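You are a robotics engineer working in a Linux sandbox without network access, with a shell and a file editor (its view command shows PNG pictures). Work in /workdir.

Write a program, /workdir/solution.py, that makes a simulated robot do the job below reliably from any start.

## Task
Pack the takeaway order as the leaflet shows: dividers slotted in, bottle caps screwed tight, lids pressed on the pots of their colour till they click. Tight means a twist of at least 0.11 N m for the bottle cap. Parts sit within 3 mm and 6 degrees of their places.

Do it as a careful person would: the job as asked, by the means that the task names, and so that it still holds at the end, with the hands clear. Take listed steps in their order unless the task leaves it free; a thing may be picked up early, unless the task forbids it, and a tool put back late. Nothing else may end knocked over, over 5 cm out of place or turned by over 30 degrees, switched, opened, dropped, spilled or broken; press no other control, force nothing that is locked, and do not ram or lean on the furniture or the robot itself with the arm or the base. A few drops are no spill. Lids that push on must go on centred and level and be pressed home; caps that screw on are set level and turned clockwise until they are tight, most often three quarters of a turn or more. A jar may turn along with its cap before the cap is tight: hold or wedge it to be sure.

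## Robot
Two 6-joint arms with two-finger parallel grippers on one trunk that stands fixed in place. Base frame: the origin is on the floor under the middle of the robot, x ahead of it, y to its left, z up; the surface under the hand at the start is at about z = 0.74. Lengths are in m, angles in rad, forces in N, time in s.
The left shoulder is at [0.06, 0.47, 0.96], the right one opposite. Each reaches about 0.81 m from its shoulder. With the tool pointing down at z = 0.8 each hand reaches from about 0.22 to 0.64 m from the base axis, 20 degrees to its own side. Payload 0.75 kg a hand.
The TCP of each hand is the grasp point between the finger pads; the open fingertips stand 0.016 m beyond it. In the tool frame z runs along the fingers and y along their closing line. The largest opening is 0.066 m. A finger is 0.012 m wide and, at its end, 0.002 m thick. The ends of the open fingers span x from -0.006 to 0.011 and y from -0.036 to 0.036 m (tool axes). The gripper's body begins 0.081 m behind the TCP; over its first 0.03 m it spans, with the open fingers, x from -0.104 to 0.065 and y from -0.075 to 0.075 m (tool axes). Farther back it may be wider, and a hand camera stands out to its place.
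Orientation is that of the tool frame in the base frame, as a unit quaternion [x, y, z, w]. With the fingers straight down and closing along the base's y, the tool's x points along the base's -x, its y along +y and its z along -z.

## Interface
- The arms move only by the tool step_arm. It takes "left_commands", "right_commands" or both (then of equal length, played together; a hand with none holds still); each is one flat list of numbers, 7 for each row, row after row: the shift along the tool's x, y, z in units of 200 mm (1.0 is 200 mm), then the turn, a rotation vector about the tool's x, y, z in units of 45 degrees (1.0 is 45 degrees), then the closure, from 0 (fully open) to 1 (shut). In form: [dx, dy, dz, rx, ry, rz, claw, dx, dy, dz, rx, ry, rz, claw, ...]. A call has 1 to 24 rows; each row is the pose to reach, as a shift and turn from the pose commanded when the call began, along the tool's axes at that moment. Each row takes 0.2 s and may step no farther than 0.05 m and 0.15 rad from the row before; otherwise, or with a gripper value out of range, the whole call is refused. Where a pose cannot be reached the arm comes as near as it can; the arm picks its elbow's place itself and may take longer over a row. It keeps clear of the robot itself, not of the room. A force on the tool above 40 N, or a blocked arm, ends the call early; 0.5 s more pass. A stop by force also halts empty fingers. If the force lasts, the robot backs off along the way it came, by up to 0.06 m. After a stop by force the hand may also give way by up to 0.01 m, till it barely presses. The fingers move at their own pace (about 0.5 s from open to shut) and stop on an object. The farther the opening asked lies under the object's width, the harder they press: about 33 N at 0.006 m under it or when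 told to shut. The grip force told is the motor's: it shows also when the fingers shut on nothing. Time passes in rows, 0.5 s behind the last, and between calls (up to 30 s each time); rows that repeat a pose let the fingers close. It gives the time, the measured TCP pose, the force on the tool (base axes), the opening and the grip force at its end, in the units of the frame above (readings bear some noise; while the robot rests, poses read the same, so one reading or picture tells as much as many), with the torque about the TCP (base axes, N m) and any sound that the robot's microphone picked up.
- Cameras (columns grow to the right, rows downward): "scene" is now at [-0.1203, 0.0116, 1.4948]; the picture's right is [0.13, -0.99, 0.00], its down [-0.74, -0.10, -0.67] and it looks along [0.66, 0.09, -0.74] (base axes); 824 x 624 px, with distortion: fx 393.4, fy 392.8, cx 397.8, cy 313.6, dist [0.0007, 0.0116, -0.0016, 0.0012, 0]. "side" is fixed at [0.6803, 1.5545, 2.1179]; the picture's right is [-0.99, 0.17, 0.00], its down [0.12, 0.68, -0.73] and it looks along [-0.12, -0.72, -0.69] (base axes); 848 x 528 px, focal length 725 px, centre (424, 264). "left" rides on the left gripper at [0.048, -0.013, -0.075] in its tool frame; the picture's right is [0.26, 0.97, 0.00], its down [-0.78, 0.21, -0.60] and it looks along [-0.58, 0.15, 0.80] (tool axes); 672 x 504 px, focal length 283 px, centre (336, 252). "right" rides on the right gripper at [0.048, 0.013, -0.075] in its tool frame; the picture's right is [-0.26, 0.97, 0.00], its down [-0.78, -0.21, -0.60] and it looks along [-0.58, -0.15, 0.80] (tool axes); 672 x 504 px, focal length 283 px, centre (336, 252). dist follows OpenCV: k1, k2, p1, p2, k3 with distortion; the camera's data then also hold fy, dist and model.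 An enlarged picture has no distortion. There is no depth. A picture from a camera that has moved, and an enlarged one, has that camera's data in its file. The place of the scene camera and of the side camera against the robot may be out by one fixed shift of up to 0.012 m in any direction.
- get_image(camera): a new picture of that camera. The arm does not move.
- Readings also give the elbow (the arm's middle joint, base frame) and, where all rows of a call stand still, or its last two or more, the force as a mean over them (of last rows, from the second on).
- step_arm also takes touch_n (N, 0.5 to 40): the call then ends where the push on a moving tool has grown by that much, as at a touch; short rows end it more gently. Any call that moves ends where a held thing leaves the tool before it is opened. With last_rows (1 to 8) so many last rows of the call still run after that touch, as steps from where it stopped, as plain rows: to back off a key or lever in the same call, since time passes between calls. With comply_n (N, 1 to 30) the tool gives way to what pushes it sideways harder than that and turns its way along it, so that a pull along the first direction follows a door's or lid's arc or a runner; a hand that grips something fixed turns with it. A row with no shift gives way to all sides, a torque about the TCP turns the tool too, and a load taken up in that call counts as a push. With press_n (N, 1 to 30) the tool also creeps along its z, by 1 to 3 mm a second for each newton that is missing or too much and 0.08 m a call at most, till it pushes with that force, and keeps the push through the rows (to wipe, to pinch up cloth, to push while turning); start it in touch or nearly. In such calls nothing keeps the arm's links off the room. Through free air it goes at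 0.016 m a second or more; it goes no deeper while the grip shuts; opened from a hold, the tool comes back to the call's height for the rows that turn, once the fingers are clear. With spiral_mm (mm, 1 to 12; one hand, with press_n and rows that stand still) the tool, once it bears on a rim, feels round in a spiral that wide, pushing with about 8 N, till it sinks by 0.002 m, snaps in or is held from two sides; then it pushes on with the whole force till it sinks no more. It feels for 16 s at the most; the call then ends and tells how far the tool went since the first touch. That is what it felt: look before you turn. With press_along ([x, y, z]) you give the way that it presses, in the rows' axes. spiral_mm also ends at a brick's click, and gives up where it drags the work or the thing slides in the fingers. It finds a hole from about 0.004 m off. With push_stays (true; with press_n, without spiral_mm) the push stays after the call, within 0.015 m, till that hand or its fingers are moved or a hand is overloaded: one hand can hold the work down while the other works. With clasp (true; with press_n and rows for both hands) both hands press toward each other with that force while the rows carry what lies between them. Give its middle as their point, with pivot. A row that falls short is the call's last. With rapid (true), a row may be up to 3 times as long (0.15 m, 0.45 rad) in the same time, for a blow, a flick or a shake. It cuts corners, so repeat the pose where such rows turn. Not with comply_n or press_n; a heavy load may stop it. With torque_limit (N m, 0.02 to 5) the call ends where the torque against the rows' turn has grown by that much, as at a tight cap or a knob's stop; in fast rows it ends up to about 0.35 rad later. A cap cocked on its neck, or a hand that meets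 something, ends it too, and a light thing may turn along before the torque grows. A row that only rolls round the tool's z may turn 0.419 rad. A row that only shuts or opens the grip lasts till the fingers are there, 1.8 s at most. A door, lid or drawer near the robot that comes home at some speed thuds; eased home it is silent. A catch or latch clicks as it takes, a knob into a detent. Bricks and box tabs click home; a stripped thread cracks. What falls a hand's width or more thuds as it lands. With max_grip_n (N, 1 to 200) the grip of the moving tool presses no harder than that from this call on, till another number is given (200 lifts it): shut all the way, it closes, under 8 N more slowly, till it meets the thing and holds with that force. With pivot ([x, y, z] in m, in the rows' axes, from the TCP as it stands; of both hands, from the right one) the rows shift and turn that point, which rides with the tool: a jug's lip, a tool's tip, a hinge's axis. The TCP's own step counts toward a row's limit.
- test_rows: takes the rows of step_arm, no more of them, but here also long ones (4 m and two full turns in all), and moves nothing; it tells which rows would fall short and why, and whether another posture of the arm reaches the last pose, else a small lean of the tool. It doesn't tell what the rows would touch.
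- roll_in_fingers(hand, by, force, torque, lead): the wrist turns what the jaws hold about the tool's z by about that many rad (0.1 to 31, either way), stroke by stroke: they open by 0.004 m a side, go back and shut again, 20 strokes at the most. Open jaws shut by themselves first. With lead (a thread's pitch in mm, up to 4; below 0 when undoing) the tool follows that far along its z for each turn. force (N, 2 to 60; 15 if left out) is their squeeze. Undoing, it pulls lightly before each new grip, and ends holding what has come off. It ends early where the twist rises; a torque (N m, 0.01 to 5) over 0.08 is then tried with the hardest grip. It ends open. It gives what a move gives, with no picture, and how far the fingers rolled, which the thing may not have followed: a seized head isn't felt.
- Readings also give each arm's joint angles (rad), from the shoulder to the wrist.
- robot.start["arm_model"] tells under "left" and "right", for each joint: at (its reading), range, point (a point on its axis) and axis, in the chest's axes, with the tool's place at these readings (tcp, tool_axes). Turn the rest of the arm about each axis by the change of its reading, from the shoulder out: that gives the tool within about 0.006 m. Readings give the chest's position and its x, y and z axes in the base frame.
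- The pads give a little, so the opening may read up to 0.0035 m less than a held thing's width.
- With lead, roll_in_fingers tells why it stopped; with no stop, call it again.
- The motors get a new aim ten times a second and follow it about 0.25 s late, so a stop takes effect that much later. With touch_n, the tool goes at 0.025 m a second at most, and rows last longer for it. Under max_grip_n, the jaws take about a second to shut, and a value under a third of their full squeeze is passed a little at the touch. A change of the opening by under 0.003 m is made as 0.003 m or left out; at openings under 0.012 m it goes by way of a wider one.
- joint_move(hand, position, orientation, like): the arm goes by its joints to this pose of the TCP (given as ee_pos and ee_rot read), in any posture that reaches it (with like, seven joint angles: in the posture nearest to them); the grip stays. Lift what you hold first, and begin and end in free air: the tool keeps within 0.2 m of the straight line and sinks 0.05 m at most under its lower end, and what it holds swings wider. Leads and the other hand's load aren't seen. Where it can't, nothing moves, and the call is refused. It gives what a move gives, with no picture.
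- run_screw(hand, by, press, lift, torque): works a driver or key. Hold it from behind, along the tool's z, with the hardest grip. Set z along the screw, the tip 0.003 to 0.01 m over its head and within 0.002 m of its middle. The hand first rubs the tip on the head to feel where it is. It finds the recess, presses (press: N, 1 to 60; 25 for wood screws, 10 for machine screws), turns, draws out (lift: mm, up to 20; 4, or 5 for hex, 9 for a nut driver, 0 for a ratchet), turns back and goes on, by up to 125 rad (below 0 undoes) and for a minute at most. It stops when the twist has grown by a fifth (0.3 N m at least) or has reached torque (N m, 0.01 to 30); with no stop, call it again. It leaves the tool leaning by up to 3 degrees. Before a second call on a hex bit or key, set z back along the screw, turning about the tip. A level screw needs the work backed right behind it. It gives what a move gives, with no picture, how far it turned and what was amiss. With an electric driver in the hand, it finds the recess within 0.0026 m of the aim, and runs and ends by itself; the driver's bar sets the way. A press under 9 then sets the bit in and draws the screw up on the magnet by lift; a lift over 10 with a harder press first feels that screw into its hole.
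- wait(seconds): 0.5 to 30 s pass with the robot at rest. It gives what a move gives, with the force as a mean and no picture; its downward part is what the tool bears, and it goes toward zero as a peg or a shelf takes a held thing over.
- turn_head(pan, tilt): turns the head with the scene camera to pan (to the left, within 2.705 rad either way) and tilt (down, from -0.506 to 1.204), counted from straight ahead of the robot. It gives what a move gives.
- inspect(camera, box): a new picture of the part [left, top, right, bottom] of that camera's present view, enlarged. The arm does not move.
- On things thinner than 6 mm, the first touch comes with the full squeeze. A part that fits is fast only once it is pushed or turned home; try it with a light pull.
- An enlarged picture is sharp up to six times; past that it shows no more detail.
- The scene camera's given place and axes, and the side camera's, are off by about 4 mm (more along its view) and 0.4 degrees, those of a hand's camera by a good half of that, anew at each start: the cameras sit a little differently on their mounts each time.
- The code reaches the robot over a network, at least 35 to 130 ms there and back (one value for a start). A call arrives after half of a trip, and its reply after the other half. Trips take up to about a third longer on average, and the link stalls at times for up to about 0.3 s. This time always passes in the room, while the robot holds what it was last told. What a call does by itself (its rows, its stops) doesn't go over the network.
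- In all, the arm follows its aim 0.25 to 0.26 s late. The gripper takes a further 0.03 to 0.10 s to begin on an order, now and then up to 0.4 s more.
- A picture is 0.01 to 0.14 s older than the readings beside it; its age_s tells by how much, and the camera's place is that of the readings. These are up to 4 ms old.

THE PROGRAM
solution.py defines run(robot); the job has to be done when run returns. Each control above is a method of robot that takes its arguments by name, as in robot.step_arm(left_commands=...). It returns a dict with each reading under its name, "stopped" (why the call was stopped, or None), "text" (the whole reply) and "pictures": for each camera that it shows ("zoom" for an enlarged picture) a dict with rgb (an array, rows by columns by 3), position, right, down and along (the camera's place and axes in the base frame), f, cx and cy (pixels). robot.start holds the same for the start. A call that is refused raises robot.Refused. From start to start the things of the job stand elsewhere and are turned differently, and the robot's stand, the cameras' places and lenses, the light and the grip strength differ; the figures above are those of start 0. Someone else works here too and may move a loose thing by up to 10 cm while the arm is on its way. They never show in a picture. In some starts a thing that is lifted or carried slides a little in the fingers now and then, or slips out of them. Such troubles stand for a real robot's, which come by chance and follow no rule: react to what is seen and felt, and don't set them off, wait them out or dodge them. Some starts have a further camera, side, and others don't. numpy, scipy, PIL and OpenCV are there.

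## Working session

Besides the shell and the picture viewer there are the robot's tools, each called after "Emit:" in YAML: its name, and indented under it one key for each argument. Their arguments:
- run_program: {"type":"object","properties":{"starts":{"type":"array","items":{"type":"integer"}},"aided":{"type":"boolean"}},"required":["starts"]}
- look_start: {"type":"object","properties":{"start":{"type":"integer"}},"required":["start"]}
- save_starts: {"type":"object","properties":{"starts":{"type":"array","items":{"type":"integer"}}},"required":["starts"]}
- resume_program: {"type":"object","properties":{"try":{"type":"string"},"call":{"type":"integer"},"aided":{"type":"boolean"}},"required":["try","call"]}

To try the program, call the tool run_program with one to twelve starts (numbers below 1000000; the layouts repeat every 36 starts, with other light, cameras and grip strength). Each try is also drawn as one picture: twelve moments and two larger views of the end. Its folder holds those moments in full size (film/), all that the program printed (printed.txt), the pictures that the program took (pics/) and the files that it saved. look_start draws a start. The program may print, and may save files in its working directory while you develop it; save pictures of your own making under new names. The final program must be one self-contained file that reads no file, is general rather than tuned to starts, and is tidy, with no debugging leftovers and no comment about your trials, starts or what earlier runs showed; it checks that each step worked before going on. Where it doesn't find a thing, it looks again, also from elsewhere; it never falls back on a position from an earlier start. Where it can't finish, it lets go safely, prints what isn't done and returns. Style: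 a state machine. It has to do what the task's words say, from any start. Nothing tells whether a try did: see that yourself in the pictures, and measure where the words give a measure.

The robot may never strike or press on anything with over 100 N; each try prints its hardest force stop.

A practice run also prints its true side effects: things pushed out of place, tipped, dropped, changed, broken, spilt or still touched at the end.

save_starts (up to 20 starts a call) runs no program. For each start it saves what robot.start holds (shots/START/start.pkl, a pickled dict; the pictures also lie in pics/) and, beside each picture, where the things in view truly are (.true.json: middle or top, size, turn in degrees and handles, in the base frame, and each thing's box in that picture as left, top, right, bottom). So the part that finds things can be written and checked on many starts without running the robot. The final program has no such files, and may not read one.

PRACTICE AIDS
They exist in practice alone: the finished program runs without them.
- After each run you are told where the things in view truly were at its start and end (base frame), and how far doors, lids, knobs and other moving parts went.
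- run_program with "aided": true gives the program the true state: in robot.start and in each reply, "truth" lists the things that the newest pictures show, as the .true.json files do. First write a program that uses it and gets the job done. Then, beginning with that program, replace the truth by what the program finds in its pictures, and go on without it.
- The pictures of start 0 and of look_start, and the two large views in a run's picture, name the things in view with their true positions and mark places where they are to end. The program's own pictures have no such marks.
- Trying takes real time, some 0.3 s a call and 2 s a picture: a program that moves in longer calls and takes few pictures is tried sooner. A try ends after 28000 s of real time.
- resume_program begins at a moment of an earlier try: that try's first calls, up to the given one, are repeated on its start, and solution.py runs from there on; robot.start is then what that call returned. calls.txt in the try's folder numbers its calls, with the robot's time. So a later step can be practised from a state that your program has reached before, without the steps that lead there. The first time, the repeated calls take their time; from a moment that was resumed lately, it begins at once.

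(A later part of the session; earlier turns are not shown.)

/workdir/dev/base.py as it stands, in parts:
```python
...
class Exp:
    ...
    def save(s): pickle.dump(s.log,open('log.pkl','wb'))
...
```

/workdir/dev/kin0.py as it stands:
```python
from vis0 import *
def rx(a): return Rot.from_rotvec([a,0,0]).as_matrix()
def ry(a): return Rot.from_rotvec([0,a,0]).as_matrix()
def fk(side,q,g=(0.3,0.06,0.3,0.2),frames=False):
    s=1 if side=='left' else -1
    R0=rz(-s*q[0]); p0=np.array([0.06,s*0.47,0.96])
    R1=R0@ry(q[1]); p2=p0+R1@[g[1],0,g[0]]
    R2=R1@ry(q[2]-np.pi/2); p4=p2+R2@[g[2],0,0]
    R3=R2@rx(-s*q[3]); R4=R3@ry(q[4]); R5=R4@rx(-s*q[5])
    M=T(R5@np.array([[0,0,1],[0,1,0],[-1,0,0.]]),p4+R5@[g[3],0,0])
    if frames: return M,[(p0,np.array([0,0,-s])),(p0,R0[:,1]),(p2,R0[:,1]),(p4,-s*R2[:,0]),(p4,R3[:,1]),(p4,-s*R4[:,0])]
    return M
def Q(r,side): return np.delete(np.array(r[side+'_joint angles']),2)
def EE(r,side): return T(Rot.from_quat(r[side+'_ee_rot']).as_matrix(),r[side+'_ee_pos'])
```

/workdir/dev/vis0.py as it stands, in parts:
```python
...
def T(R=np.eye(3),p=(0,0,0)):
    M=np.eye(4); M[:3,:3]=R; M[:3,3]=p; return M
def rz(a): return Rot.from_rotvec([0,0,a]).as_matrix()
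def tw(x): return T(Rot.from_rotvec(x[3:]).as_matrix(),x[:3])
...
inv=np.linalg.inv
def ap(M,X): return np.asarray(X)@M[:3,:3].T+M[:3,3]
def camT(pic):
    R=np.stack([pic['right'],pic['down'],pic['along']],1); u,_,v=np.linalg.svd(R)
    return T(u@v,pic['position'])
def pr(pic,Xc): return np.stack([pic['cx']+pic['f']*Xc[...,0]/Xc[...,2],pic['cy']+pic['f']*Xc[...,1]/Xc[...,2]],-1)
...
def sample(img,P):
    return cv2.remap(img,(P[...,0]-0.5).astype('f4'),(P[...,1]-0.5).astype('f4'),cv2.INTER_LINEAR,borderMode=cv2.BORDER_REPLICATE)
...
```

View /tmp/a.png

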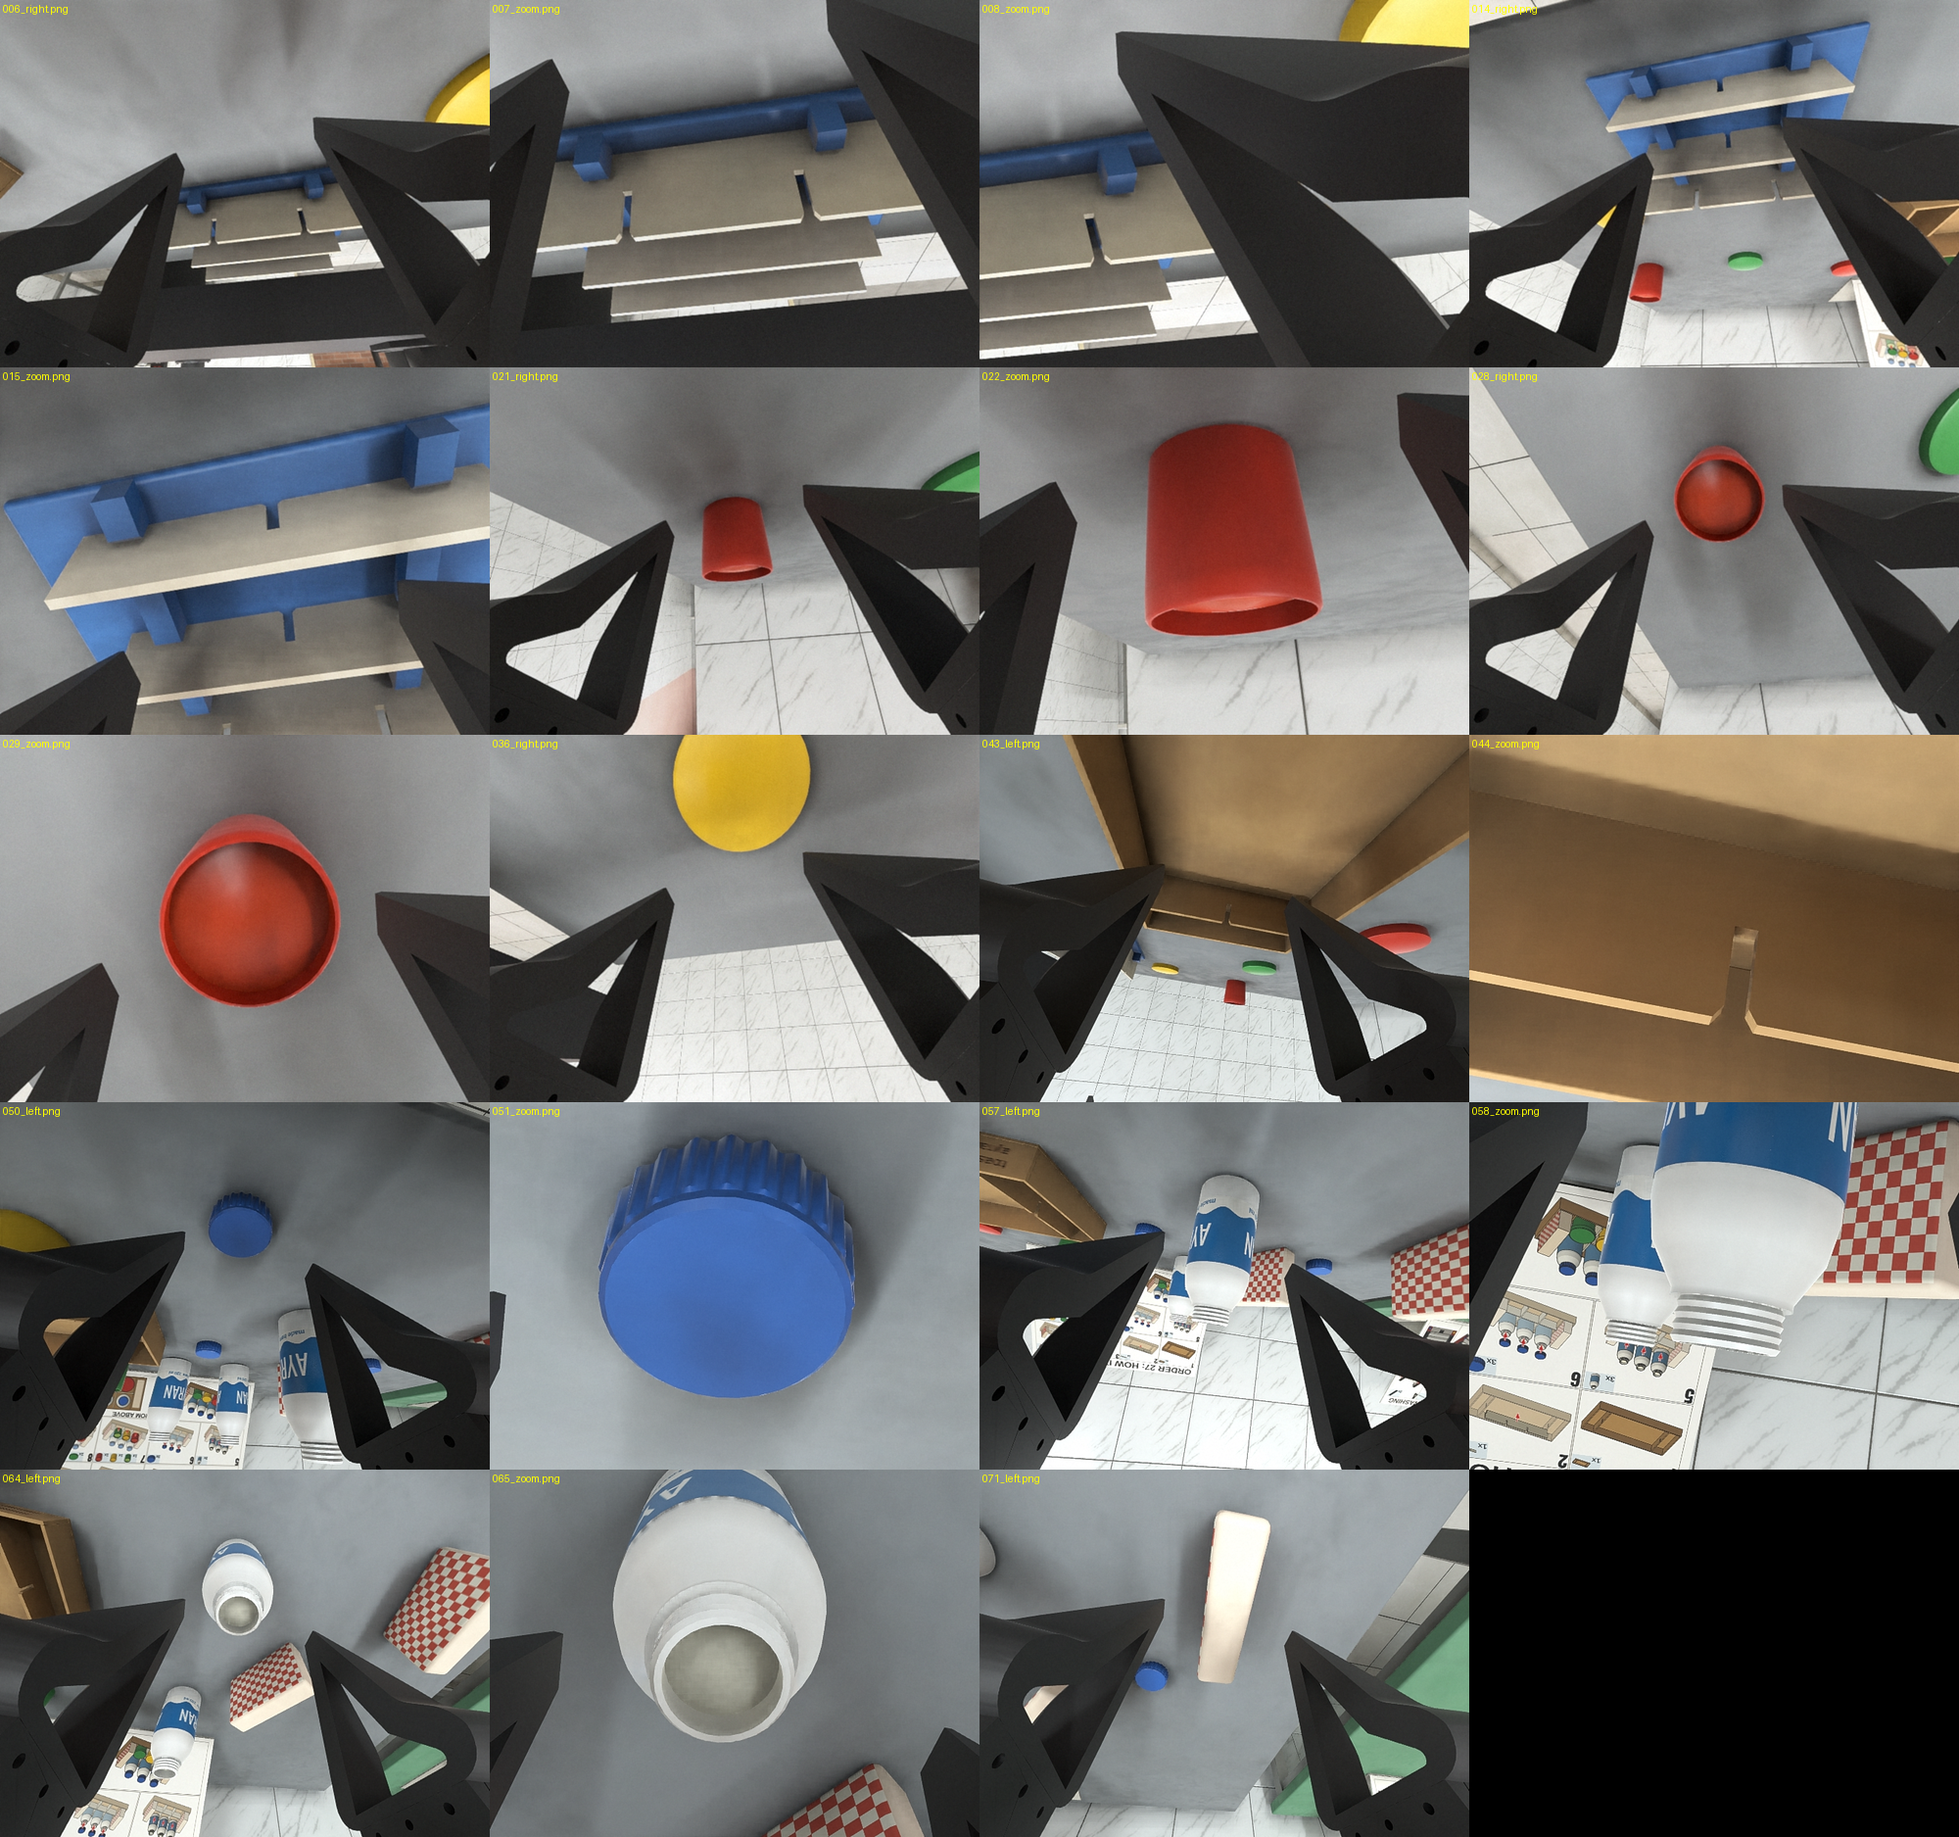

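```bash
cd /workdir; cat >> dev/kin0.py <<'E'
def jac(side,q):
    M,F=fk(side,q,frames=True)
    return np.array([np.r_[np.cross(a,M[:3,3]-p),a] for p,a in F]).T
def ik(side,M,q):
    q=np.array(q,float)
    for i in range(20):
        N=fk(side,q); e=np.r_[M[:3,3]-N[:3,3],Rot.from_matrix(M[:3,:3]@N[:3,:3].T).as_rotvec()]
        q+=np.linalg.solve(jac(side,q),e)
    return q
def Qf(r,side):
    q=Q(r,side); J=jac(side,q)[:3]; e=np.array(r[side+'_ee_pos'])-fk(side,q)[:3,3]
    return q+J.T@np.linalg.solve(J@J.T+np.eye(3)*0.01,e)
E
cat > /tmp/f.py <<'E'
import sys; sys.path.insert(0,'dev')
from kin0 import *
rec=pickle.load(open('runs/005_start0/rec.pkl','rb'))
q0=Qf(rec[0][2],'left'); C=fk('left',q0)
from scipy.optimize import least_squares
for row,n,r in rec:
    C=C@tw(np.r_[row[:3]*0.2,0,0,0]); qc=ik('left',C,q0); q=Qf(r,'left')
    tau=jac('left',q).T@np.r_[r['left_contact_force'],r['left_ft_torque']]
    if 'qp' not in dir(): qp=qc
    print(n,'dcmd',((qc-qp)*1000).round(1),'lag',((qc-q)*1000).round(1),'tau',tau.round(2)); qp=qc
E
python3 /tmp/f.py | sed 's/  */ /g' | awk 'NR<50 || NR>65'
```

```text
1 dcmd [0. 0. 0. 0. 0. 0.] lag [0. 0. 0. 0. 0. 0.] tau [ 0.55 -0.22 -1.22 0.06 -0.54 -0.05]
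1 dcmd [-4.4 -0.7 4. 2.1 -3.7 -5.4] lag [ 0.4 -1.8 3.8 -0.9 0.8 1.6] tau [ 0.41 -0.97 -2.64 -0.04 -1.15 -0.06]
1 dcmd [-13.4 18.3 -27.2 8.3 7.9 -18.8] lag [ 5.3 9.3 -10.6 -4.5 7.4 4.8] tau [ 0.22 0.82 3.51 0.04 1.72 -0.05]
1 dcmd [-29.5 32.1 -34.9 16.8 0.9 -39.4] lag [ 6.1 12.1 -13.1 -3.9 7.7 7.5] tau [-0.03 0.32 3.25 -0.05 1.75 -0.05]
1 dcmd [ 13.6 -13.9 20.8 -8.2 -6.1 18.7] lag [ 9.7 -1.8 3.6 -9.1 1.5 12.2] tau [-0.07 -0.5 -2.81 0.04 -1.55 0.05]
1 dcmd [11.3 -8. -5.7 -5.4 14.4 13.6] lag [ 10.9 -10.2 -1.4 -12.2 5.4 13.8] tau [-0.13 1.34 -0.35 -0.06 -0.83 -0.02]
1 dcmd [ 9. -49.5 64.9 -6.3 -14.7 13.6] lag [ 10.8 -14.5 5.7 -14.8 -0.8 13.4] tau [-0.11 0.52 -3.18 0.01 -1.92 0.07]
1 dcmd [ 4.9 10.2 -13.6 -2.5 3.7 6.2] lag [ 10.6 -4.2 -8. -14. 2.8 12.6] tau [-0.24 1.45 2.29 0.1 0.98 0.08]
1 dcmd [-16.4 16.1 -4.4 8.3 -12.8 -20.5] lag [ 0.9 8. -6.9 -7.8 -2.7 3.1] tau [ 0.69 -0.03 2.86 0.17 1.93 -0.06]
2 dcmd [ 83.4 137.3 -280.2 -32.1 149.3 89. ] lag [ 7.9 12.7 -9.7 -12. 2.1 11.1] tau [-0.32 0.67 3.17 0.1 1.8 0.06]
1 dcmd [-17.4 -42.3 84.1 5.1 -43.3 -15.9] lag [ 4.1 -19.8 8.8 -6.5 -2.3 4.1] tau [ 0.6 0.47 -3.85 -0.03 -2.53 -0.03]
0 dcmd [0. 0. 0. 0. 0. 0.] lag [ 4.1 -18.3 7.4 -6.5 -1.8 4.1] tau [ 0.64 0.76 -2.89 0.06 -2.01 -0.03]
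1 dcmd [ 7.5 -56.7 104. -8.4 -46.2 16.2] lag [ 3.7 -18.1 8.9 -8.1 -2.9 3.3] tau [-0.27 0.2 -3.69 -0.08 -2.26 0.07]
2 dcmd [ -35.4 -75.2 213.2 4. -140.7 -25.5] lag [ -3.6 -16.4 6.9 -4.1 1.4 -3.2] tau [ 0.37 0.13 -3.28 -0.08 -1.8 -0.05]
1 dcmd [ 4.7 13.3 -42.9 0.9 29.9 1.6] lag [ 2.1 -1.9 -14.9 -5.4 9. -1.6] tau [ 0.07 2.27 2.73 0.04 0.74 -0.04]
1 dcmd [ 12.5 -1.5 -26.2 -3.9 28.7 12.5] lag [ 3.7 -3.7 -13.7 -9.4 9.4 3.9] tau [-0.56 1.87 2.67 0. 0.84 0.05]
1 dcmd [ 42.3 14.9 -36.7 -21. 26.2 52.6] lag [ 4. 9.2 -13.4 -9.4 8.5 5.5] tau [-0.48 0.81 3.65 0.13 1.81 0.11]
1 dcmd [-21.9 -1.9 -4.3 12.9 3.7 -30. ] lag [ 0.2 7.3 -17.4 -4.5 9.4 -1.4] tau [-0.35 0.81 2.78 -0.11 1.25 -0.05]
1 dcmd [-26.6 -3.1 12. 13.9 -11.5 -33.9] lag [ 4.3 3.7 -4.7 -6. 3.3 2.6] tau [ 0.46 -0.76 -1.14 -0.01 -0.28 -0.07]
1 dcmd [-51.1 10.6 -74.7 33.8 59.9 -74.9] lag [ 5.8 14.5 -24. -7.6 13.9 6.7] tau [-0.03 1.16 3.86 -0.05 1.83 -0.06]
1 dcmd [ 14. 0.6 21.9 -9.3 -21.5 20.5] lag [ 12.7 14. -9.1 -14.6 6.7 15.3] tau [-0.04 -2.08 -1.91 0.12 -0.33 0.11]
1 dcmd [ 20.9 -1.1 3.6 -11.7 -0.9 27.7] lag [ 11.2 11.2 -5.8 -14.8 5. 12.9] tau [-0.22 -1.65 -1.47 0.02 -0.23 0.08]
0 dcmd [0. 0. 0. 0. 0. 0.] lag [ 10.7 10.9 -7.7 -13. 7.1 12.9] tau [ 0.06 -1.48 -1.23 0.07 -0.18 0.05]
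1 dcmd [-13.8 -49.8 7.8 10.8 40.7 -22.7] lag [ 6.3 -11.5 -4.8 -8.7 13. 6.2] tau [ 0.51 0.73 -2.86 -0. -2.23 -0.07]
1 dcmd [ 0. 17.5 -4.9 -0.9 -12.5 1.4] lag [ 6.5 6.5 -10.8 -9.5 0.9 7.6] tau [-0.03 0.1 1.02 -0.03 0.76 -0.01]
1 dcmd [ -7.1 -13.6 10.2 4.1 2.8 -9.5] lag [ 5.5 -7.7 -0.6 -9.8 3.9 6.1] tau [ 0.38 0.67 -0.48 -0.03 -0.47 -0.09]
1 dcmd [-63.1 -19.6 32.2 33.5 -16.1 -80.7] lag [ 4.7 -13.2 -5.3 -9.2 8.8 6.4] tau [ 0.48 0.45 -3.19 0.04 -1.93 -0.05]
1 dcmd [ 18.8 23.5 -11.9 -10.9 -10.7 25.3] lag [ 11.2 8.8 -17. -15.8 7.4 13.7] tau [-0.19 0.37 2.88 0.07 1.86 0.03]
1 dcmd [ 24.4 -14.9 13.7 -13.4 2.5 31.8] lag [ 13. -6.8 -2.4 -15.4 9.4 16.5] tau [-0.19 -0.27 -2.76 -0. -1.65 0.06]
1 dcmd [ 31.6 62.3 -17.2 -21.3 -42.7 46.7] lag [ 10.6 10. -10.2 -15.7 -2.1 15.2] tau [-0.31 0.58 3.25 0.08 1.98 0.06]
1 dcmd [ 9.8 -6.7 -2.8 -4.6 10.3 11.7] lag [ 11.5 1.8 -8.1 -13.5 5. 14. ] tau [-0.74 1.43 3.16 -0.02 1.33 0.07]
1 dcmd [ -9.8 -18.5 19. 5.5 -1.3 -13. ] lag [ 3.3 -14.6 5.4 -7.8 3.4 6. ] tau [ 0.48 0.78 -2.88 -0.02 -2.07 -0.05]
1 dcmd [-25.6 25.4 -1.3 12.6 -25.9 -31.5] lag [ 5.4 10.7 2.2 -9.3 -0.4 7.4] tau [ 0.36 -2.17 -1.99 -0.04 -0.37 -0.09]
0 dcmd [0. 0. 0. 0. 0. 0.] lag [ 5.3 9.8 0.9 -9.3 0.4 7.4] tau [ 0.19 -1.91 -1.78 -0.1 -0.32 -0.07]
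1 dcmd [ 7.2 -6.2 1.3 -3.8 5.5 9.2] lag [ 12. 3.5 2. -13. 5.7 14.6] tau [-0.52 -0.61 -0.56 -0.12 -0.36 0.03]
1 dcmd [ -7.4 -25.8 -12.7 7.3 37.8 -14.1] lag [ 5.8 -12.2 -10.1 -9.6 7.5 9.5] tau [ 0.24 2.28 0.84 -0.02 -0.39 -0.06]
1 dcmd [ 9.7 -50.4 -26.6 -0.1 77.5 5.1] lag [ 15.8 -13.1 -13. -11.6 10.7 16.6] tau [-0.32 2.59 1.7 -0.21 -0.01 -0.1 ]
1 dcmd [ 8.9 25.1 9.1 -7. -33.5 14.7] lag [ 16.5 5.8 -3.5 -16.7 2.2 20.3] tau [-0.46 -0.68 1.14 -0. 1.16 0.07]
1 dcmd [ -7.9 29.5 3.4 1.8 -33.3 -6.7] lag [ 8.5 1.4 0.2 -14.9 2. 13.7] tau [ 0.24 -0.28 1.39 0.19 1.15 0.03]
1 dcmd [ 62.8 -71.2 10.9 -28.1 65.4 73. ] lag [ 14.4 -14.7 -5.2 -13.4 18.2 16.6] tau [ 0.42 0.39 -3.02 0.19 -2.27 0.09]
1 dcmd [-12. 16. 13.8 3.4 -30.8 -11.1] lag [ 8.4 1.5 -1.6 -9.6 6.6 9.6] tau [ 0.12 -0.91 -2. -0.09 -0.77 -0.03]
1 dcmd [ -8.6 31.6 -1.3 1.7 -30.9 -6.9] lag [ 8.1 8.1 -4. -10.2 4.7 11.7] tau [ 0.17 -1.05 -0.14 -0.1 0.46 -0.1 ]
1 dcmd [ -5.7 -20.9 -8.1 5.7 28.3 -11.3] lag [ 5.3 -13. -11.8 -7.1 12.2 7.5] tau [ 0.35 2.26 -0.1 0.02 -1.03 -0.04]
1 dcmd [ -0.3 21.7 0.4 -1.8 -22.1 2.4] lag [ 5. 8.9 -10.7 -9.2 4.5 9.9] tau [-0.12 0.05 1.6 -0. 1.15 0.01]
0 dcmd [0. 0. 0. 0. 0. 0.] lag [ 5.1 8.8 -10.9 -9.2 6.4 9.9] tau [-0.24 -0.37 0.96 -0.04 0.9 0.01]
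1 dcmd [ 21.1 -28.6 19.9 -10.4 10.7 26. ] lag [ 8.8 -11.4 -3.5 -11.7 12.6 8.9] tau [-0.24 0.55 -3.3 -0.07 -2.42 0.07]
2 dcmd [-156.8 -69.2 52.3 85.6 7.7 -203.9] lag [ 4.6 -11.5 1.3 -11. 6.7 6. ] tau [ 0.1 0.36 -3.08 -0.08 -2.26 -0.07]
1 dcmd [ 33.6 43.2 -32.7 -18.6 -9.6 43.9] lag [ 6.8 11.6 -16.9 -15.3 3.7 11.9] tau [-0.34 0.41 3.23 0.02 2.07 0.05]
1 dcmd [ 30. 41.7 -24. -17.3 -16.3 40.3] lag [ 7.6 11.3 -12. -13.7 -1.3 12.2] tau [-0.63 0.26 3.1 -0.1 2.05 0.02]
1 dcmd [-33.7 107.4 -83.8 17.2 -25.5 -42.1] lag [ 9.4 3.5 0.6 -11.8 -7. 12.3] tau [ 0.08 0.02 3.21 -0.05 2.21 -0.07]
0 dcmd [0. 0. 0. 0. 0. 0.] lag [ 9.9 3. 2.4 -13.7 -6.9 12.3] tau [-0.28 -0.02 2.5 -0.16 1.75 -0.06]
1 dcmd [-2.5 -0.2 0.3 1.4 -0.2 -3.3] lag [ 8.1 2.3 3.3 -13.6 -6.6 12. ] tau [ 0.45 -0. 2.29 0.02 1.59 -0.08]
1 dcmd [-2.5 -0.2 0.3 1.4 -0.2 -3.3] lag [ 7.7 1.7 4.3 -12.2 -7.6 10.7] tau [ 0.21 -0.12 1.26 -0.04 1. -0.05]
1 dcmd [-2.5 -0.2 0.3 1.4 -0.2 -3.3] lag [ 7.1 0.6 5.6 -12.5 -3.9 11.4] tau [ 0.24 -1.05 -1.9 -0.07 -0.71 -0.07]
1 dcmd [-2.5 -0.2 0.3 1.4 -0.2 -3.3] lag [ 4.6 0.3 5.2 -11.1 -3.8 8.1] tau [ 0.02 -0.95 -1.56 -0.12 -0.5 -0.08]
1 dcmd [-2.5 -0.2 0.3 1.4 -0.2 -3.3] lag [ 5.4 0.6 3.1 -11.9 -2.4 9.8] tau [ 0.37 -0.89 -2.24 -0.04 -0.95 -0.07]
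1 dcmd [-2.5 -0.2 0.3 1.4 -0.2 -3.3] lag [ 6.6 0.3 2.6 -12.3 -1. 9.5] tau [-0. -1.04 -1.6 -0.16 -0.55 -0.09]
1 dcmd [-2.5 -0.2 0.3 1.4 -0.2 -3.3] lag [ 4.8 0.4 0.7 -10.7 0.6 8.2] tau [ 0.38 -1. -2.32 -0.01 -0.97 -0.06]
1 dcmd [-2.5 -0.2 0.3 1.4 -0.2 -3.3] lag [ 4.9 1.1 -0.5 -10.7 0.5 8.9] tau [ 0.53 -0.61 -1.7 -0.02 -0.8 -0.1 ]
1 dcmd [-2.5 -0.2 0.2 1.4 -0.2 -3.3] lag [ 3.8 0.8 -0.4 -11.5 0.3 6.6] tau [ 0.06 -0.27 -0.19 -0.12 0.04 -0.08]
1 dcmd [-2.5 -0.2 0.2 1.4 -0.1 -3.3] lag [ 4.9 -0.1 0. -11.9 0.5 9.3] tau [-0.15 -0.1 -1.26 -0.16 -0.65 -0.06]
0 dcmd [0. 0. 0. 0. 0. 0.] lag [ 5. 0.2 -1.1 -11.9 1. 9.3] tau [ 0.61 -0.51 -1.37 0.07 -0.59 -0.04]
1 dcmd [-2.5 -0.2 0.2 1.4 -0.1 -3.3] lag [ 3.2 -0.1 -1. -10.3 0.8 6.9] tau [ 0.2 0.04 -0.08 -0.04 -0.1 -0.05]
1 dcmd [-2.5 -0.2 0.2 1.4 -0.1 -3.3] lag [ 5.8 0.1 -0.7 -11.8 0.6 9.6] tau [ 0.38 0.19 -0.05 -0.03 -0.09 -0.08]
1 dcmd [-2.5 -0.2 0.2 1.4 -0.1 -3.3] lag [ 4.5 -0.1 -0.6 -10.6 0.4 7.3] tau [ 0.06 -0.32 -0.6 -0.09 -0.29 -0.06]
1 dcmd [-2.5 -0.1 0.2 1.4 -0.1 -3.3] lag [ 4.1 -0.6 -0.2 -11.2 0.5 8. ] tau [ 0.41 0.18 -0.22 0.03 -0.19 -0.03]
1 dcmd [-2.5 -0.1 0.2 1.4 -0.1 -3.3] lag [ 7.1 -0.6 -0.2 -13.6 0.2 11.7] tau [ 0.49 -0.1 -0.48 0.07 -0.26 -0.04]
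1 dcmd [ 2.5 0.1 -0.2 -1.4 0.1 3.3] lag [ 9.8 -0.5 -0.4 -15. 0.3 15. ] tau [-0.26 0.42 1.12 -0.13 0.54 -0.06]
1 dcmd [ 2.5 0.1 -0.2 -1.4 0.1 3.3] lag [ 12.3 -0.1 -0.5 -16.4 0.4 16.3] tau [ 0.13 0.61 0.75 0.04 0.1 -0.02]
1 dcmd [ 2.5 0.2 -0.2 -1.4 0.1 3.3] lag [ 9.6 0.3 -0.6 -15.9 0.5 12.6] tau [-0.26 0.8 1.92 0.01 0.91 0.03]
1 dcmd [ 2.5 0.2 -0.2 -1.4 0.1 3.3] lag [ 10.6 0.3 -0.1 -15.7 -0.1 13.9] tau [0.15 0.5 1.67 0.15 0.8 0.06]
1 dcmd [ 2.5 0.2 -0.2 -1.4 0.1 3.3] lag [ 9.6 -0.5 0.2 -15. 0.1 12.3] tau [-0.02 -0.41 0.55 0.11 0.55 0.08]
0 dcmd [0. 0. 0. 0. 0. 0.] lag [ 9.5 -0.6 0.7 -15. 0.4 12.3] tau [-0.36 0.42 1.03 -0. 0.59 0.05]
1 dcmd [ 2.5 0.2 -0.2 -1.4 0.1 3.3] lag [ 10.7 -0.1 0.3 -16.5 0.4 13.6] tau [-0.26 0.66 2.12 0.01 0.97 0.04]
1 dcmd [ 2.5 0.2 -0.2 -1.4 0.2 3.3] lag [ 11.8 -0.7 0.7 -16.7 1.1 15.9] tau [0.28 0.04 1.23 0.16 0.78 0.04]
1 dcmd [ 2.5 0.2 -0.3 -1.4 0.2 3.3] lag [ 12.4 -0.4 0.5 -16.1 1.3 17.2] tau [-0.13 0.66 1.95 0.09 0.84 0.07]
1 dcmd [ 2.5 0.2 -0.3 -1.4 0.2 3.3] lag [ 11.3 0. 0.6 -15.7 1.1 15.5] tau [-0.22 0.08 -0.27 0.03 -0.26 0.04]
1 dcmd [ 2.5 0.2 -0.3 -1.4 0.2 3.3] lag [ 11.7 -0.1 0.2 -15.1 1.3 16.8] tau [-0.26 0.05 -0.56 0.02 -0.44 0.06]
1 dcmd [ 2.5 0.2 -0.3 -1.4 0.2 3.3] lag [ 9.3 0.5 -1. -15.5 1.4 13.1] tau [-0.13 -0.45 -0.77 0.01 -0.44 0.03]
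1 dcmd [ 2.5 0.2 -0.3 -1.4 0.2 3.3] lag [ 11.8 0.8 -1.3 -16.9 1.5 16.4] tau [-0.2 0.23 0.42 0.06 0.08 0.07]
1 dcmd [ 2.5 0.2 -0.3 -1.4 0.2 3.3] lag [ 12.5 0.8 -1.3 -16.3 1.3 15.7] tau [-0.13 0.35 -0.47 0.07 -0.49 0.09]
1 dcmd [ 2.5 0.2 -0.3 -1.4 0.2 3.3] lag [ 11.5 0.6 -0.5 -15.5 0.4 16. ] tau [0.02 0.29 0.81 0.11 0.27 0.06]
1 dcmd [ 2.5 0.2 -0.3 -1.4 0.2 3.3] lag [ 13. 1. -1. -16.9 1.1 15.3] tau [-0.09 -0.47 -0.98 0.09 -0.38 0.1 ]
0 dcmd [0. 0. 0. 0. 0. 0.] lag [ 12.9 1.3 -2.3 -16.9 2.2 15.3] tau [-0.19 -0.41 -0.78 0.05 -0.27 0.07]
```

```bash
cd /workdir; cat > /tmp/g.py <<'E'
import sys; sys.path.insert(0,'dev')
from kin0 import *
from PIL import Image
log=pickle.load(open('runs/005_start0/log.pkl','rb'))
log4=pickle.load(open('runs/004_start0/log.pkl','rb'))
fits={k:M for k,M,_,_ in pickle.load(open('/tmp/fit4.pkl','rb'))}
W=T(rz(np.radians(-88)),[0.432,0.064,0.74])
cal={'left':(np.radians([0.3,0.4995,-0.5466,-1.9062,1.416,0.9662]),np.r_[-1.4138e-3,-2.8903e-3,-5.5353e-3,np.radians([-0.0582,0.0207,0.0444])]),
'right':(np.radians([-0.4913,0.3798,-0.2899,0.2504,1.163,-5.1573]),np.r_[0.2423e-3,0.8408e-3,1.5109e-3,np.radians([0.0776,-0.1821,-0.1473])])}
cam={'scene':W@inv(fits[1]),'side':W@inv(fits[2])}
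def C(l):
    s=l['cam']
    if s in cam: return cam[s]
    q=Q(l['r'],s); return fk(s,q+cal[s][0])@inv(fk(s,q))@camT(l['pic'])@tw(cal[s][1])
def rect(l,o,u,v,ur,vr,k,step=5):
    a,b=np.meshgrid(np.arange(ur[0],ur[1],1/k),np.arange(vr[1],vr[0],-1/k))
    X=np.array(o)+a[...,None]*np.array(u)/1000+b[...,None]*np.array(v)/1000
    im=sample(l['pic']['rgb'],pr(l['pic'],ap(inv(C(l)),X)))
    for x in range(ur[0],ur[1],step):
        p=int((x-ur[0])*k); im[:,p]=im[:,p]*0.6+np.array([0,0,100])
        if x%(2*step)==0: cv2.putText(im,str(x),(p,10),0,0.35,(255,255,0))
    for y in range(vr[0]+step,vr[1],step):
        p=int((vr[1]-y)*k); im[p]=im[p]*0.6+np.array([0,0,100]); cv2.putText(im,str(y),(0,p),0,0.35,(255,255,0))
    return im
def sheet(ims,fn='/tmp/a.png',Wd=1900):
    x=y=h=0; S=Image.new('RGB',(Wd,3000))
    for i in ims:
        if x+i.shape[1]>Wd: x=0;y+=h;h=0
        S.paste(Image.fromarray(i),(x,y)); x+=i.shape[1]+4; h=max(h,i.shape[0]+4)
    S.crop((0,0,Wd,y+h)).save(fn)
if __name__=='__main__':
  for k,l in enumerate(log): print(k,l['tag'],end='; ')
  ims=[rect(log[1],[0.3175,-0.237,0.747],[0,1,0],[0,0,1],(-60,60),(-10,45),8),
  rect(log[4],[0.2345,-0.236,0.747],[0,1,0],[0,0,1],(-70,45),(-10,45),8),
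  rect(log4[3],[0.3145,-0.237,0.747],[0,1,0],[0,0,1],(-110,110),(-10,45),8),
  rect(log[11],ap(W,[0.096,0,0]),W[:3,1],[0,0,1],(-20,20),(-5,40),14),
  rect(log4[3],[0.276,-0.237,0.746],[0,1,0],[1,0,0],(-110,110),(-80,80),3,10),
  rect(log4[3],[0.276,-0.237,0.759],[0,1,0],[1,0,0],(-110,110),(-80,80),3,10)]
  sheet(ims)
E
python3 /tmp/g.py
```

```text
0 long; 1 long_z; 2 long_z; 3 short; 4 short_z; 5 pot; 6 pot_z; 7 pot; 8 pot_z; 9 lid; 10 notch; 11 notch_z; 12 cap; 13 cap_z; 14 bottle; 15 bottle_z; 16 bottle; 17 bottle_z; 18 toast; 
```

View /tmp/a.png

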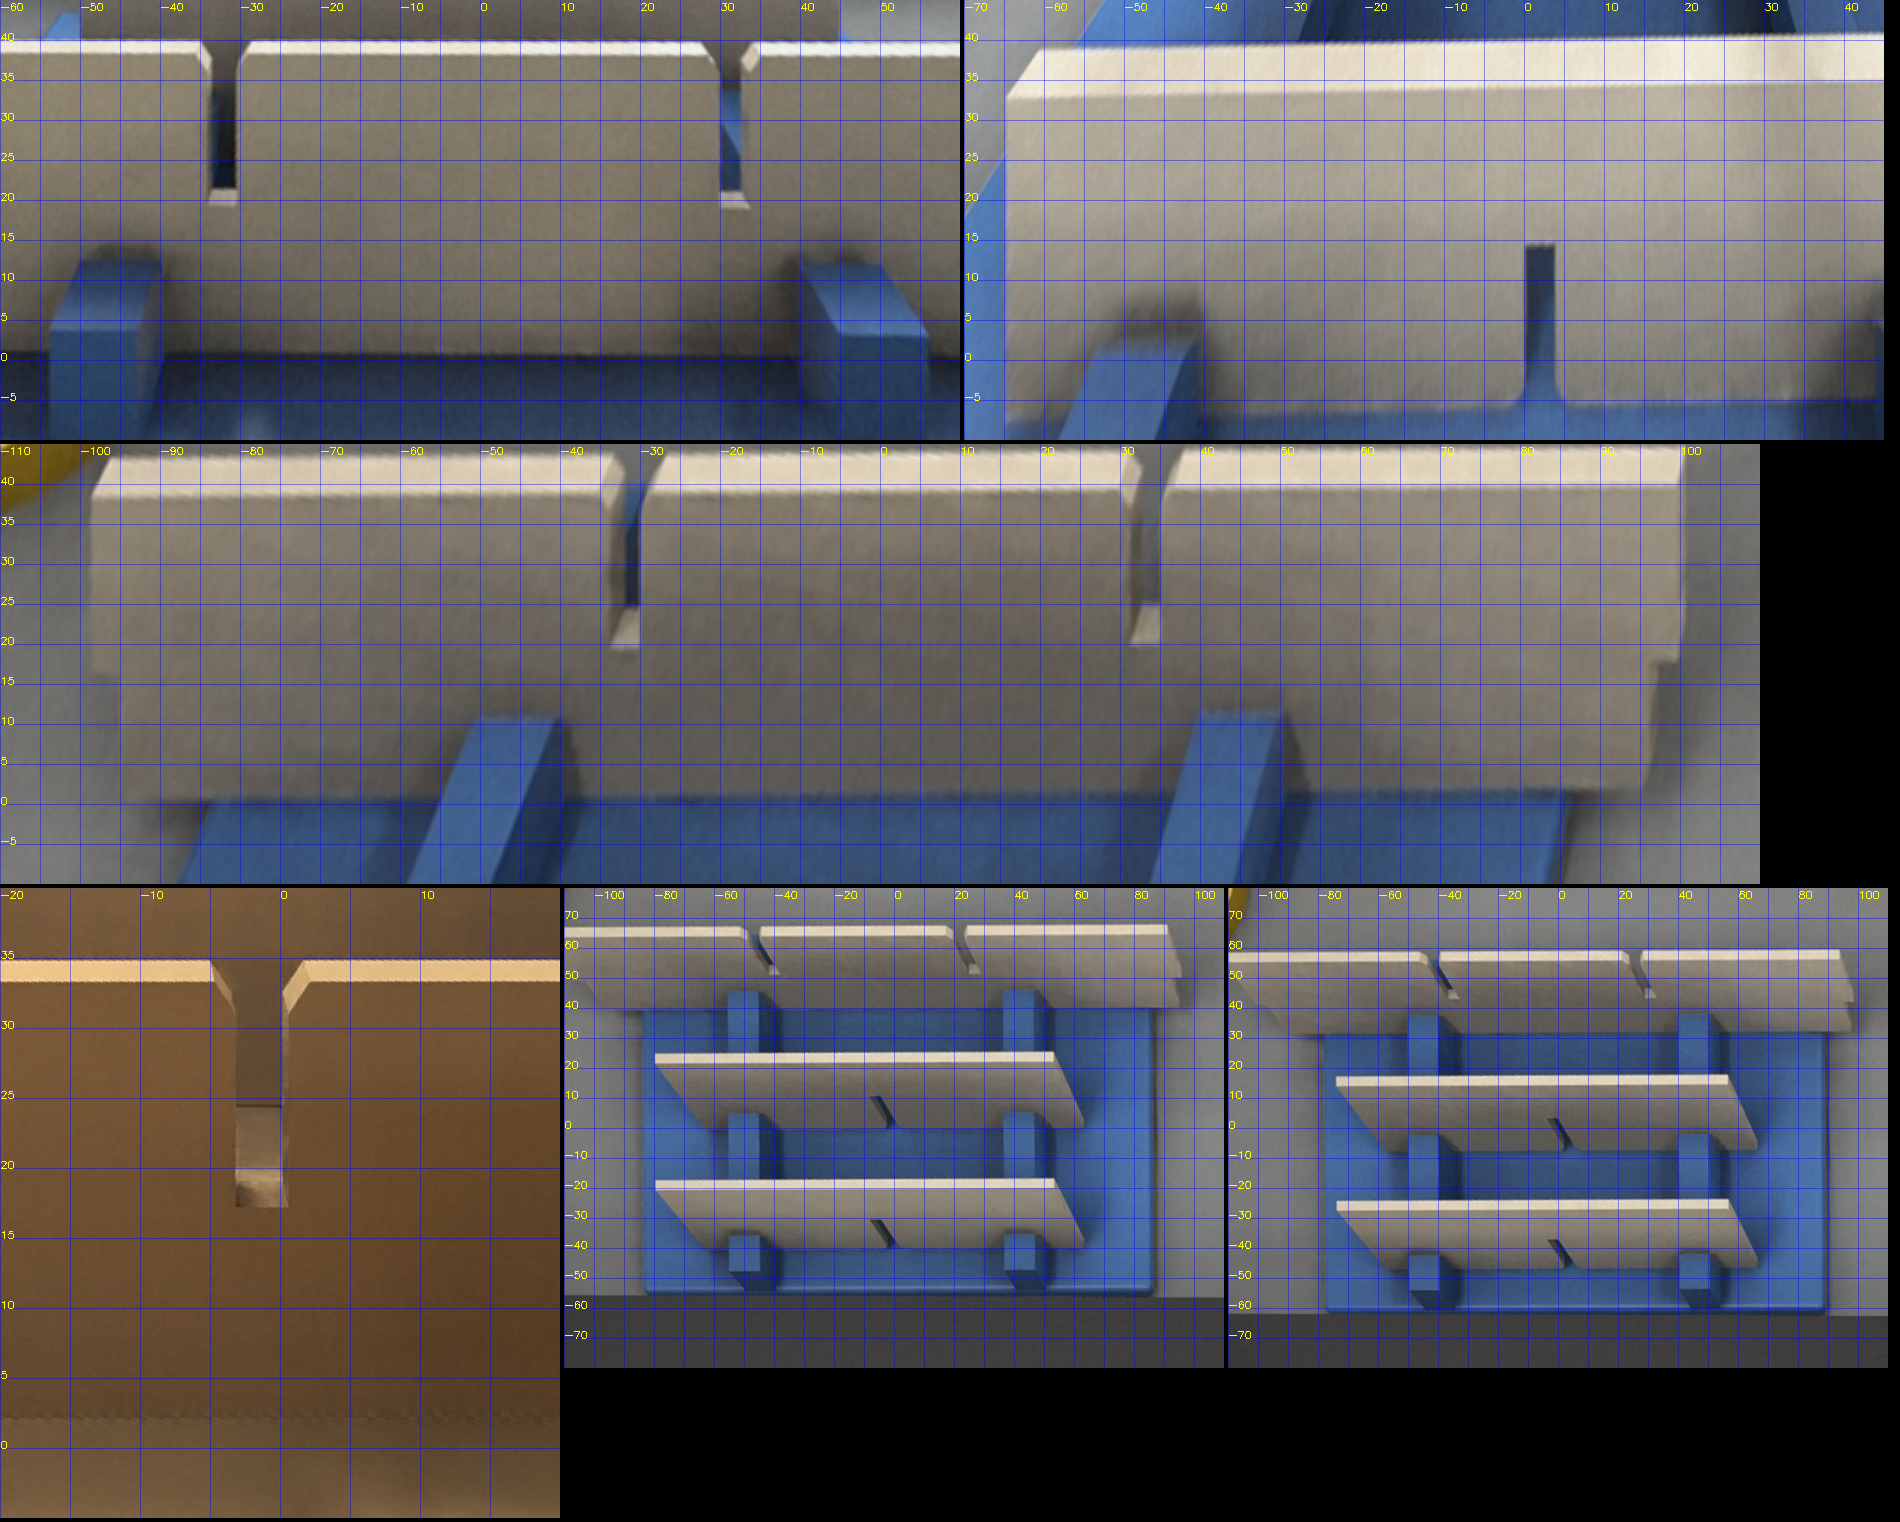

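```bash
cd /workdir; cat > dev/truth.py <<'E'
import json,glob,numpy as np
def truth(s):
    th={}
    for f in glob.glob(f'/workdir/shots/{s}/pics/*.true.json'):
        for t in json.load(open(f))['things']: th[(t['name'],tuple(t['centre']))]=t
    return list(th.values())
E
cat > /tmp/f.py <<'E'
import sys; sys.path.insert(0,'dev')
from truth import *
S={'L':np.array([0.06,0.47]),'R':np.array([0.06,-0.47])}
def ok(a,p,z,az,th):
    w=p-0.2*np.sin(th)*np.array([np.cos(az),np.sin(az)])-S[a]
    return np.hypot(np.hypot(*w),z+0.2*np.cos(th)-0.96)<0.598
def u(a): return np.array([np.cos(a),np.sin(a)])
def div(a,src,dst,offmax):
    for th in range(0,65,5):
        for off in np.arange(0,offmax+1e-6,0.01):
            f=lambda c,y,z:any(ok(a,c-off*u(y+k),z,y+k,np.radians(th)) for k in(0,np.pi))
            if f(*src,0.83) and f(*dst,0.83): return f'{th}/{off*1000:.0f}'
    return '-'
def rnd(a,p,z):
    for th in range(0,65,5):
        d=p-S[a]
        if ok(a,p,z,np.arctan2(d[1],d[0]),np.radians(th)): return th
    return 99
for s in range(18):
    t=truth(s); c=[x for x in t if 'carrier' in x['name']][0]; cp=np.array(c['centre'][:2]); cy=np.radians(c['yaw'])
    L=[x for x in t if 'long' in x['name']][0]; sh=[x for x in t if 'short' in x['name']]
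    ps=lambda x:(np.array(x['centre'][:2]),np.radians(x['yaw']))
    o=f"{s:2d} long "+' '.join(a+div(a,ps(L),(cp,cy),0.06) for a in 'LR')+' short '
    for k in (1,-1): o+=' '.join(a+div(a,ps(sh[1]),(cp+k*0.0325*u(cy),cy+np.pi/2),0.03) for a in 'LR')+' | '
    for k in (1,-1):
        o+=' row '+' '.join('%d/%d'%tuple(rnd(a,cp+j*0.065*u(cy)+k*0.0325*u(cy+np.pi/2),0.89) for a in 'LR') for j in(-1,0,1))
    o+=' toast '+' '.join(a+div(a,(cp+k*0.117*u(cy),cy+np.pi/2),(cp+k*0.117*u(cy),cy+np.pi/2),0.02) for k in(1,-1) for a in 'LR')
    o+=' from '+' '.join(a+div(a,ps(x),ps(x),0.02) for x in t if 'toast' in x['name'] for a in 'LR')
    print(o)
E
python3 /tmp/f.py
```

```text
 0 long L35/60 R5/60 short L40/30 R10/20 | L40/30 R45/30 |  row 0/45 0/25 15/15 row 0/30 0/15 0/0 toast L25/20 R0/0 L0/0 R- from L0/0 R- L0/0 R-
 1 long L- R15/50 short L- R- | L- R- |  row 0/15 0/30 0/55 row 0/15 0/35 0/60 toast L0/0 R- L0/0 R0/0 from L0/0 R- L0/0 R-
 2 long L25/60 R- short L30/30 R10/30 | L30/30 R15/20 |  row 0/15 0/15 0/15 row 0/35 0/35 0/35 toast L0/0 R15/20 L20/20 R20/20 from L0/0 R- L0/0 R-
 3 long L25/60 R15/50 short L25/30 R15/20 | L25/30 R45/30 |  row 10/45 20/30 35/20 row 0/35 5/20 20/5 toast L- R0/0 L0/0 R- from L0/0 R- L0/0 R-
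 4 long L35/50 R60/60 short L35/20 R60/30 | L35/20 R- |  row 0/99 0/60 15/45 row 0/99 0/45 0/30 toast L20/20 R25/10 L0/0 R- from L0/0 R- L0/0 R-
 5 long L35/50 R45/60 short L35/30 R- | L35/30 R30/30 |  row 0/35 0/45 0/99 row 0/20 0/30 0/45 toast L0/0 R- L0/0 R10/20 from L0/0 R- L0/0 R-
 6 long L50/60 R0/10 short L60/30 R0/0 | L60/30 R5/30 |  row 0/25 15/10 30/0 row 0/15 5/0 20/0 toast L- R0/0 L0/0 R55/20 from L0/0 R- L0/0 R-
 7 long L55/60 R0/50 short L- R0/20 | L- R30/20 |  row 0/35 5/20 20/5 row 0/25 0/10 10/0 toast L40/20 R0/0 L0/0 R- from L0/0 R- L- R-
 8 long L30/60 R20/50 short L35/30 R- | L35/30 R25/30 |  row 0/25 0/35 5/55 row 0/10 10/25 20/40 toast L20/20 R- L0/0 R0/10 from L0/0 R- L- R-
 9 long L0/50 R- short L0/30 R- | L0/30 R- |  row 0/99 0/99 0/60 row 0/99 0/99 0/99 toast L0/0 R- L0/0 R- from L0/0 R- L0/0 R-
10 long L20/60 R20/60 short L25/20 R- | L25/20 R- |  row 0/99 0/45 0/25 row 0/55 0/35 0/15 toast L0/0 R5/10 L0/0 R- from L0/0 R- L0/0 R-
11 long L- R0/0 short L- R0/0 | L- R0/10 |  row 0/20 10/5 25/0 row 0/10 0/0 15/0 toast L- R0/0 L0/0 R- from L0/0 R- L15/20 R-
12 long L- R0/20 short L60/30 R0/0 | L60/30 R- |  row 15/25 15/10 15/0 row 0/30 0/15 0/0 toast L0/10 R0/0 L0/20 R- from L0/0 R- L0/0 R-
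13 long L30/60 R20/50 short L40/20 R30/30 | L40/20 R- |  row 0/55 0/35 5/20 row 0/45 0/25 0/10 toast L5/10 R0/0 L0/0 R- from L0/0 R- L0/0 R-
14 long L0/20 R35/50 short L0/0 R- | L0/0 R- |  row 0/99 0/55 0/35 row 0/99 0/40 0/25 toast L0/0 R20/10 L0/0 R- from L0/0 R- L0/0 R-
15 long L- R0/0 short L- R0/0 | L- R0/20 |  row 50/10 35/0 25/0 row 35/20 20/10 10/0 toast L0/20 R0/0 L- R35/20 from L0/0 R- L0/0 R-
16 long L10/60 R40/50 short L15/20 R- | L15/20 R- |  row 0/25 0/40 0/60 row 10/35 0/55 0/99 toast L0/0 R- L10/20 R15/20 from L0/0 R20/20 L0/0 R-
17 long L50/60 R0/60 short L60/30 R20/30 | L60/30 R- |  row 0/40 0/25 5/5 row 0/35 0/20 0/0 toast L0/10 R0/0 L0/0 R- from L- R30/20 L0/0 R-
```

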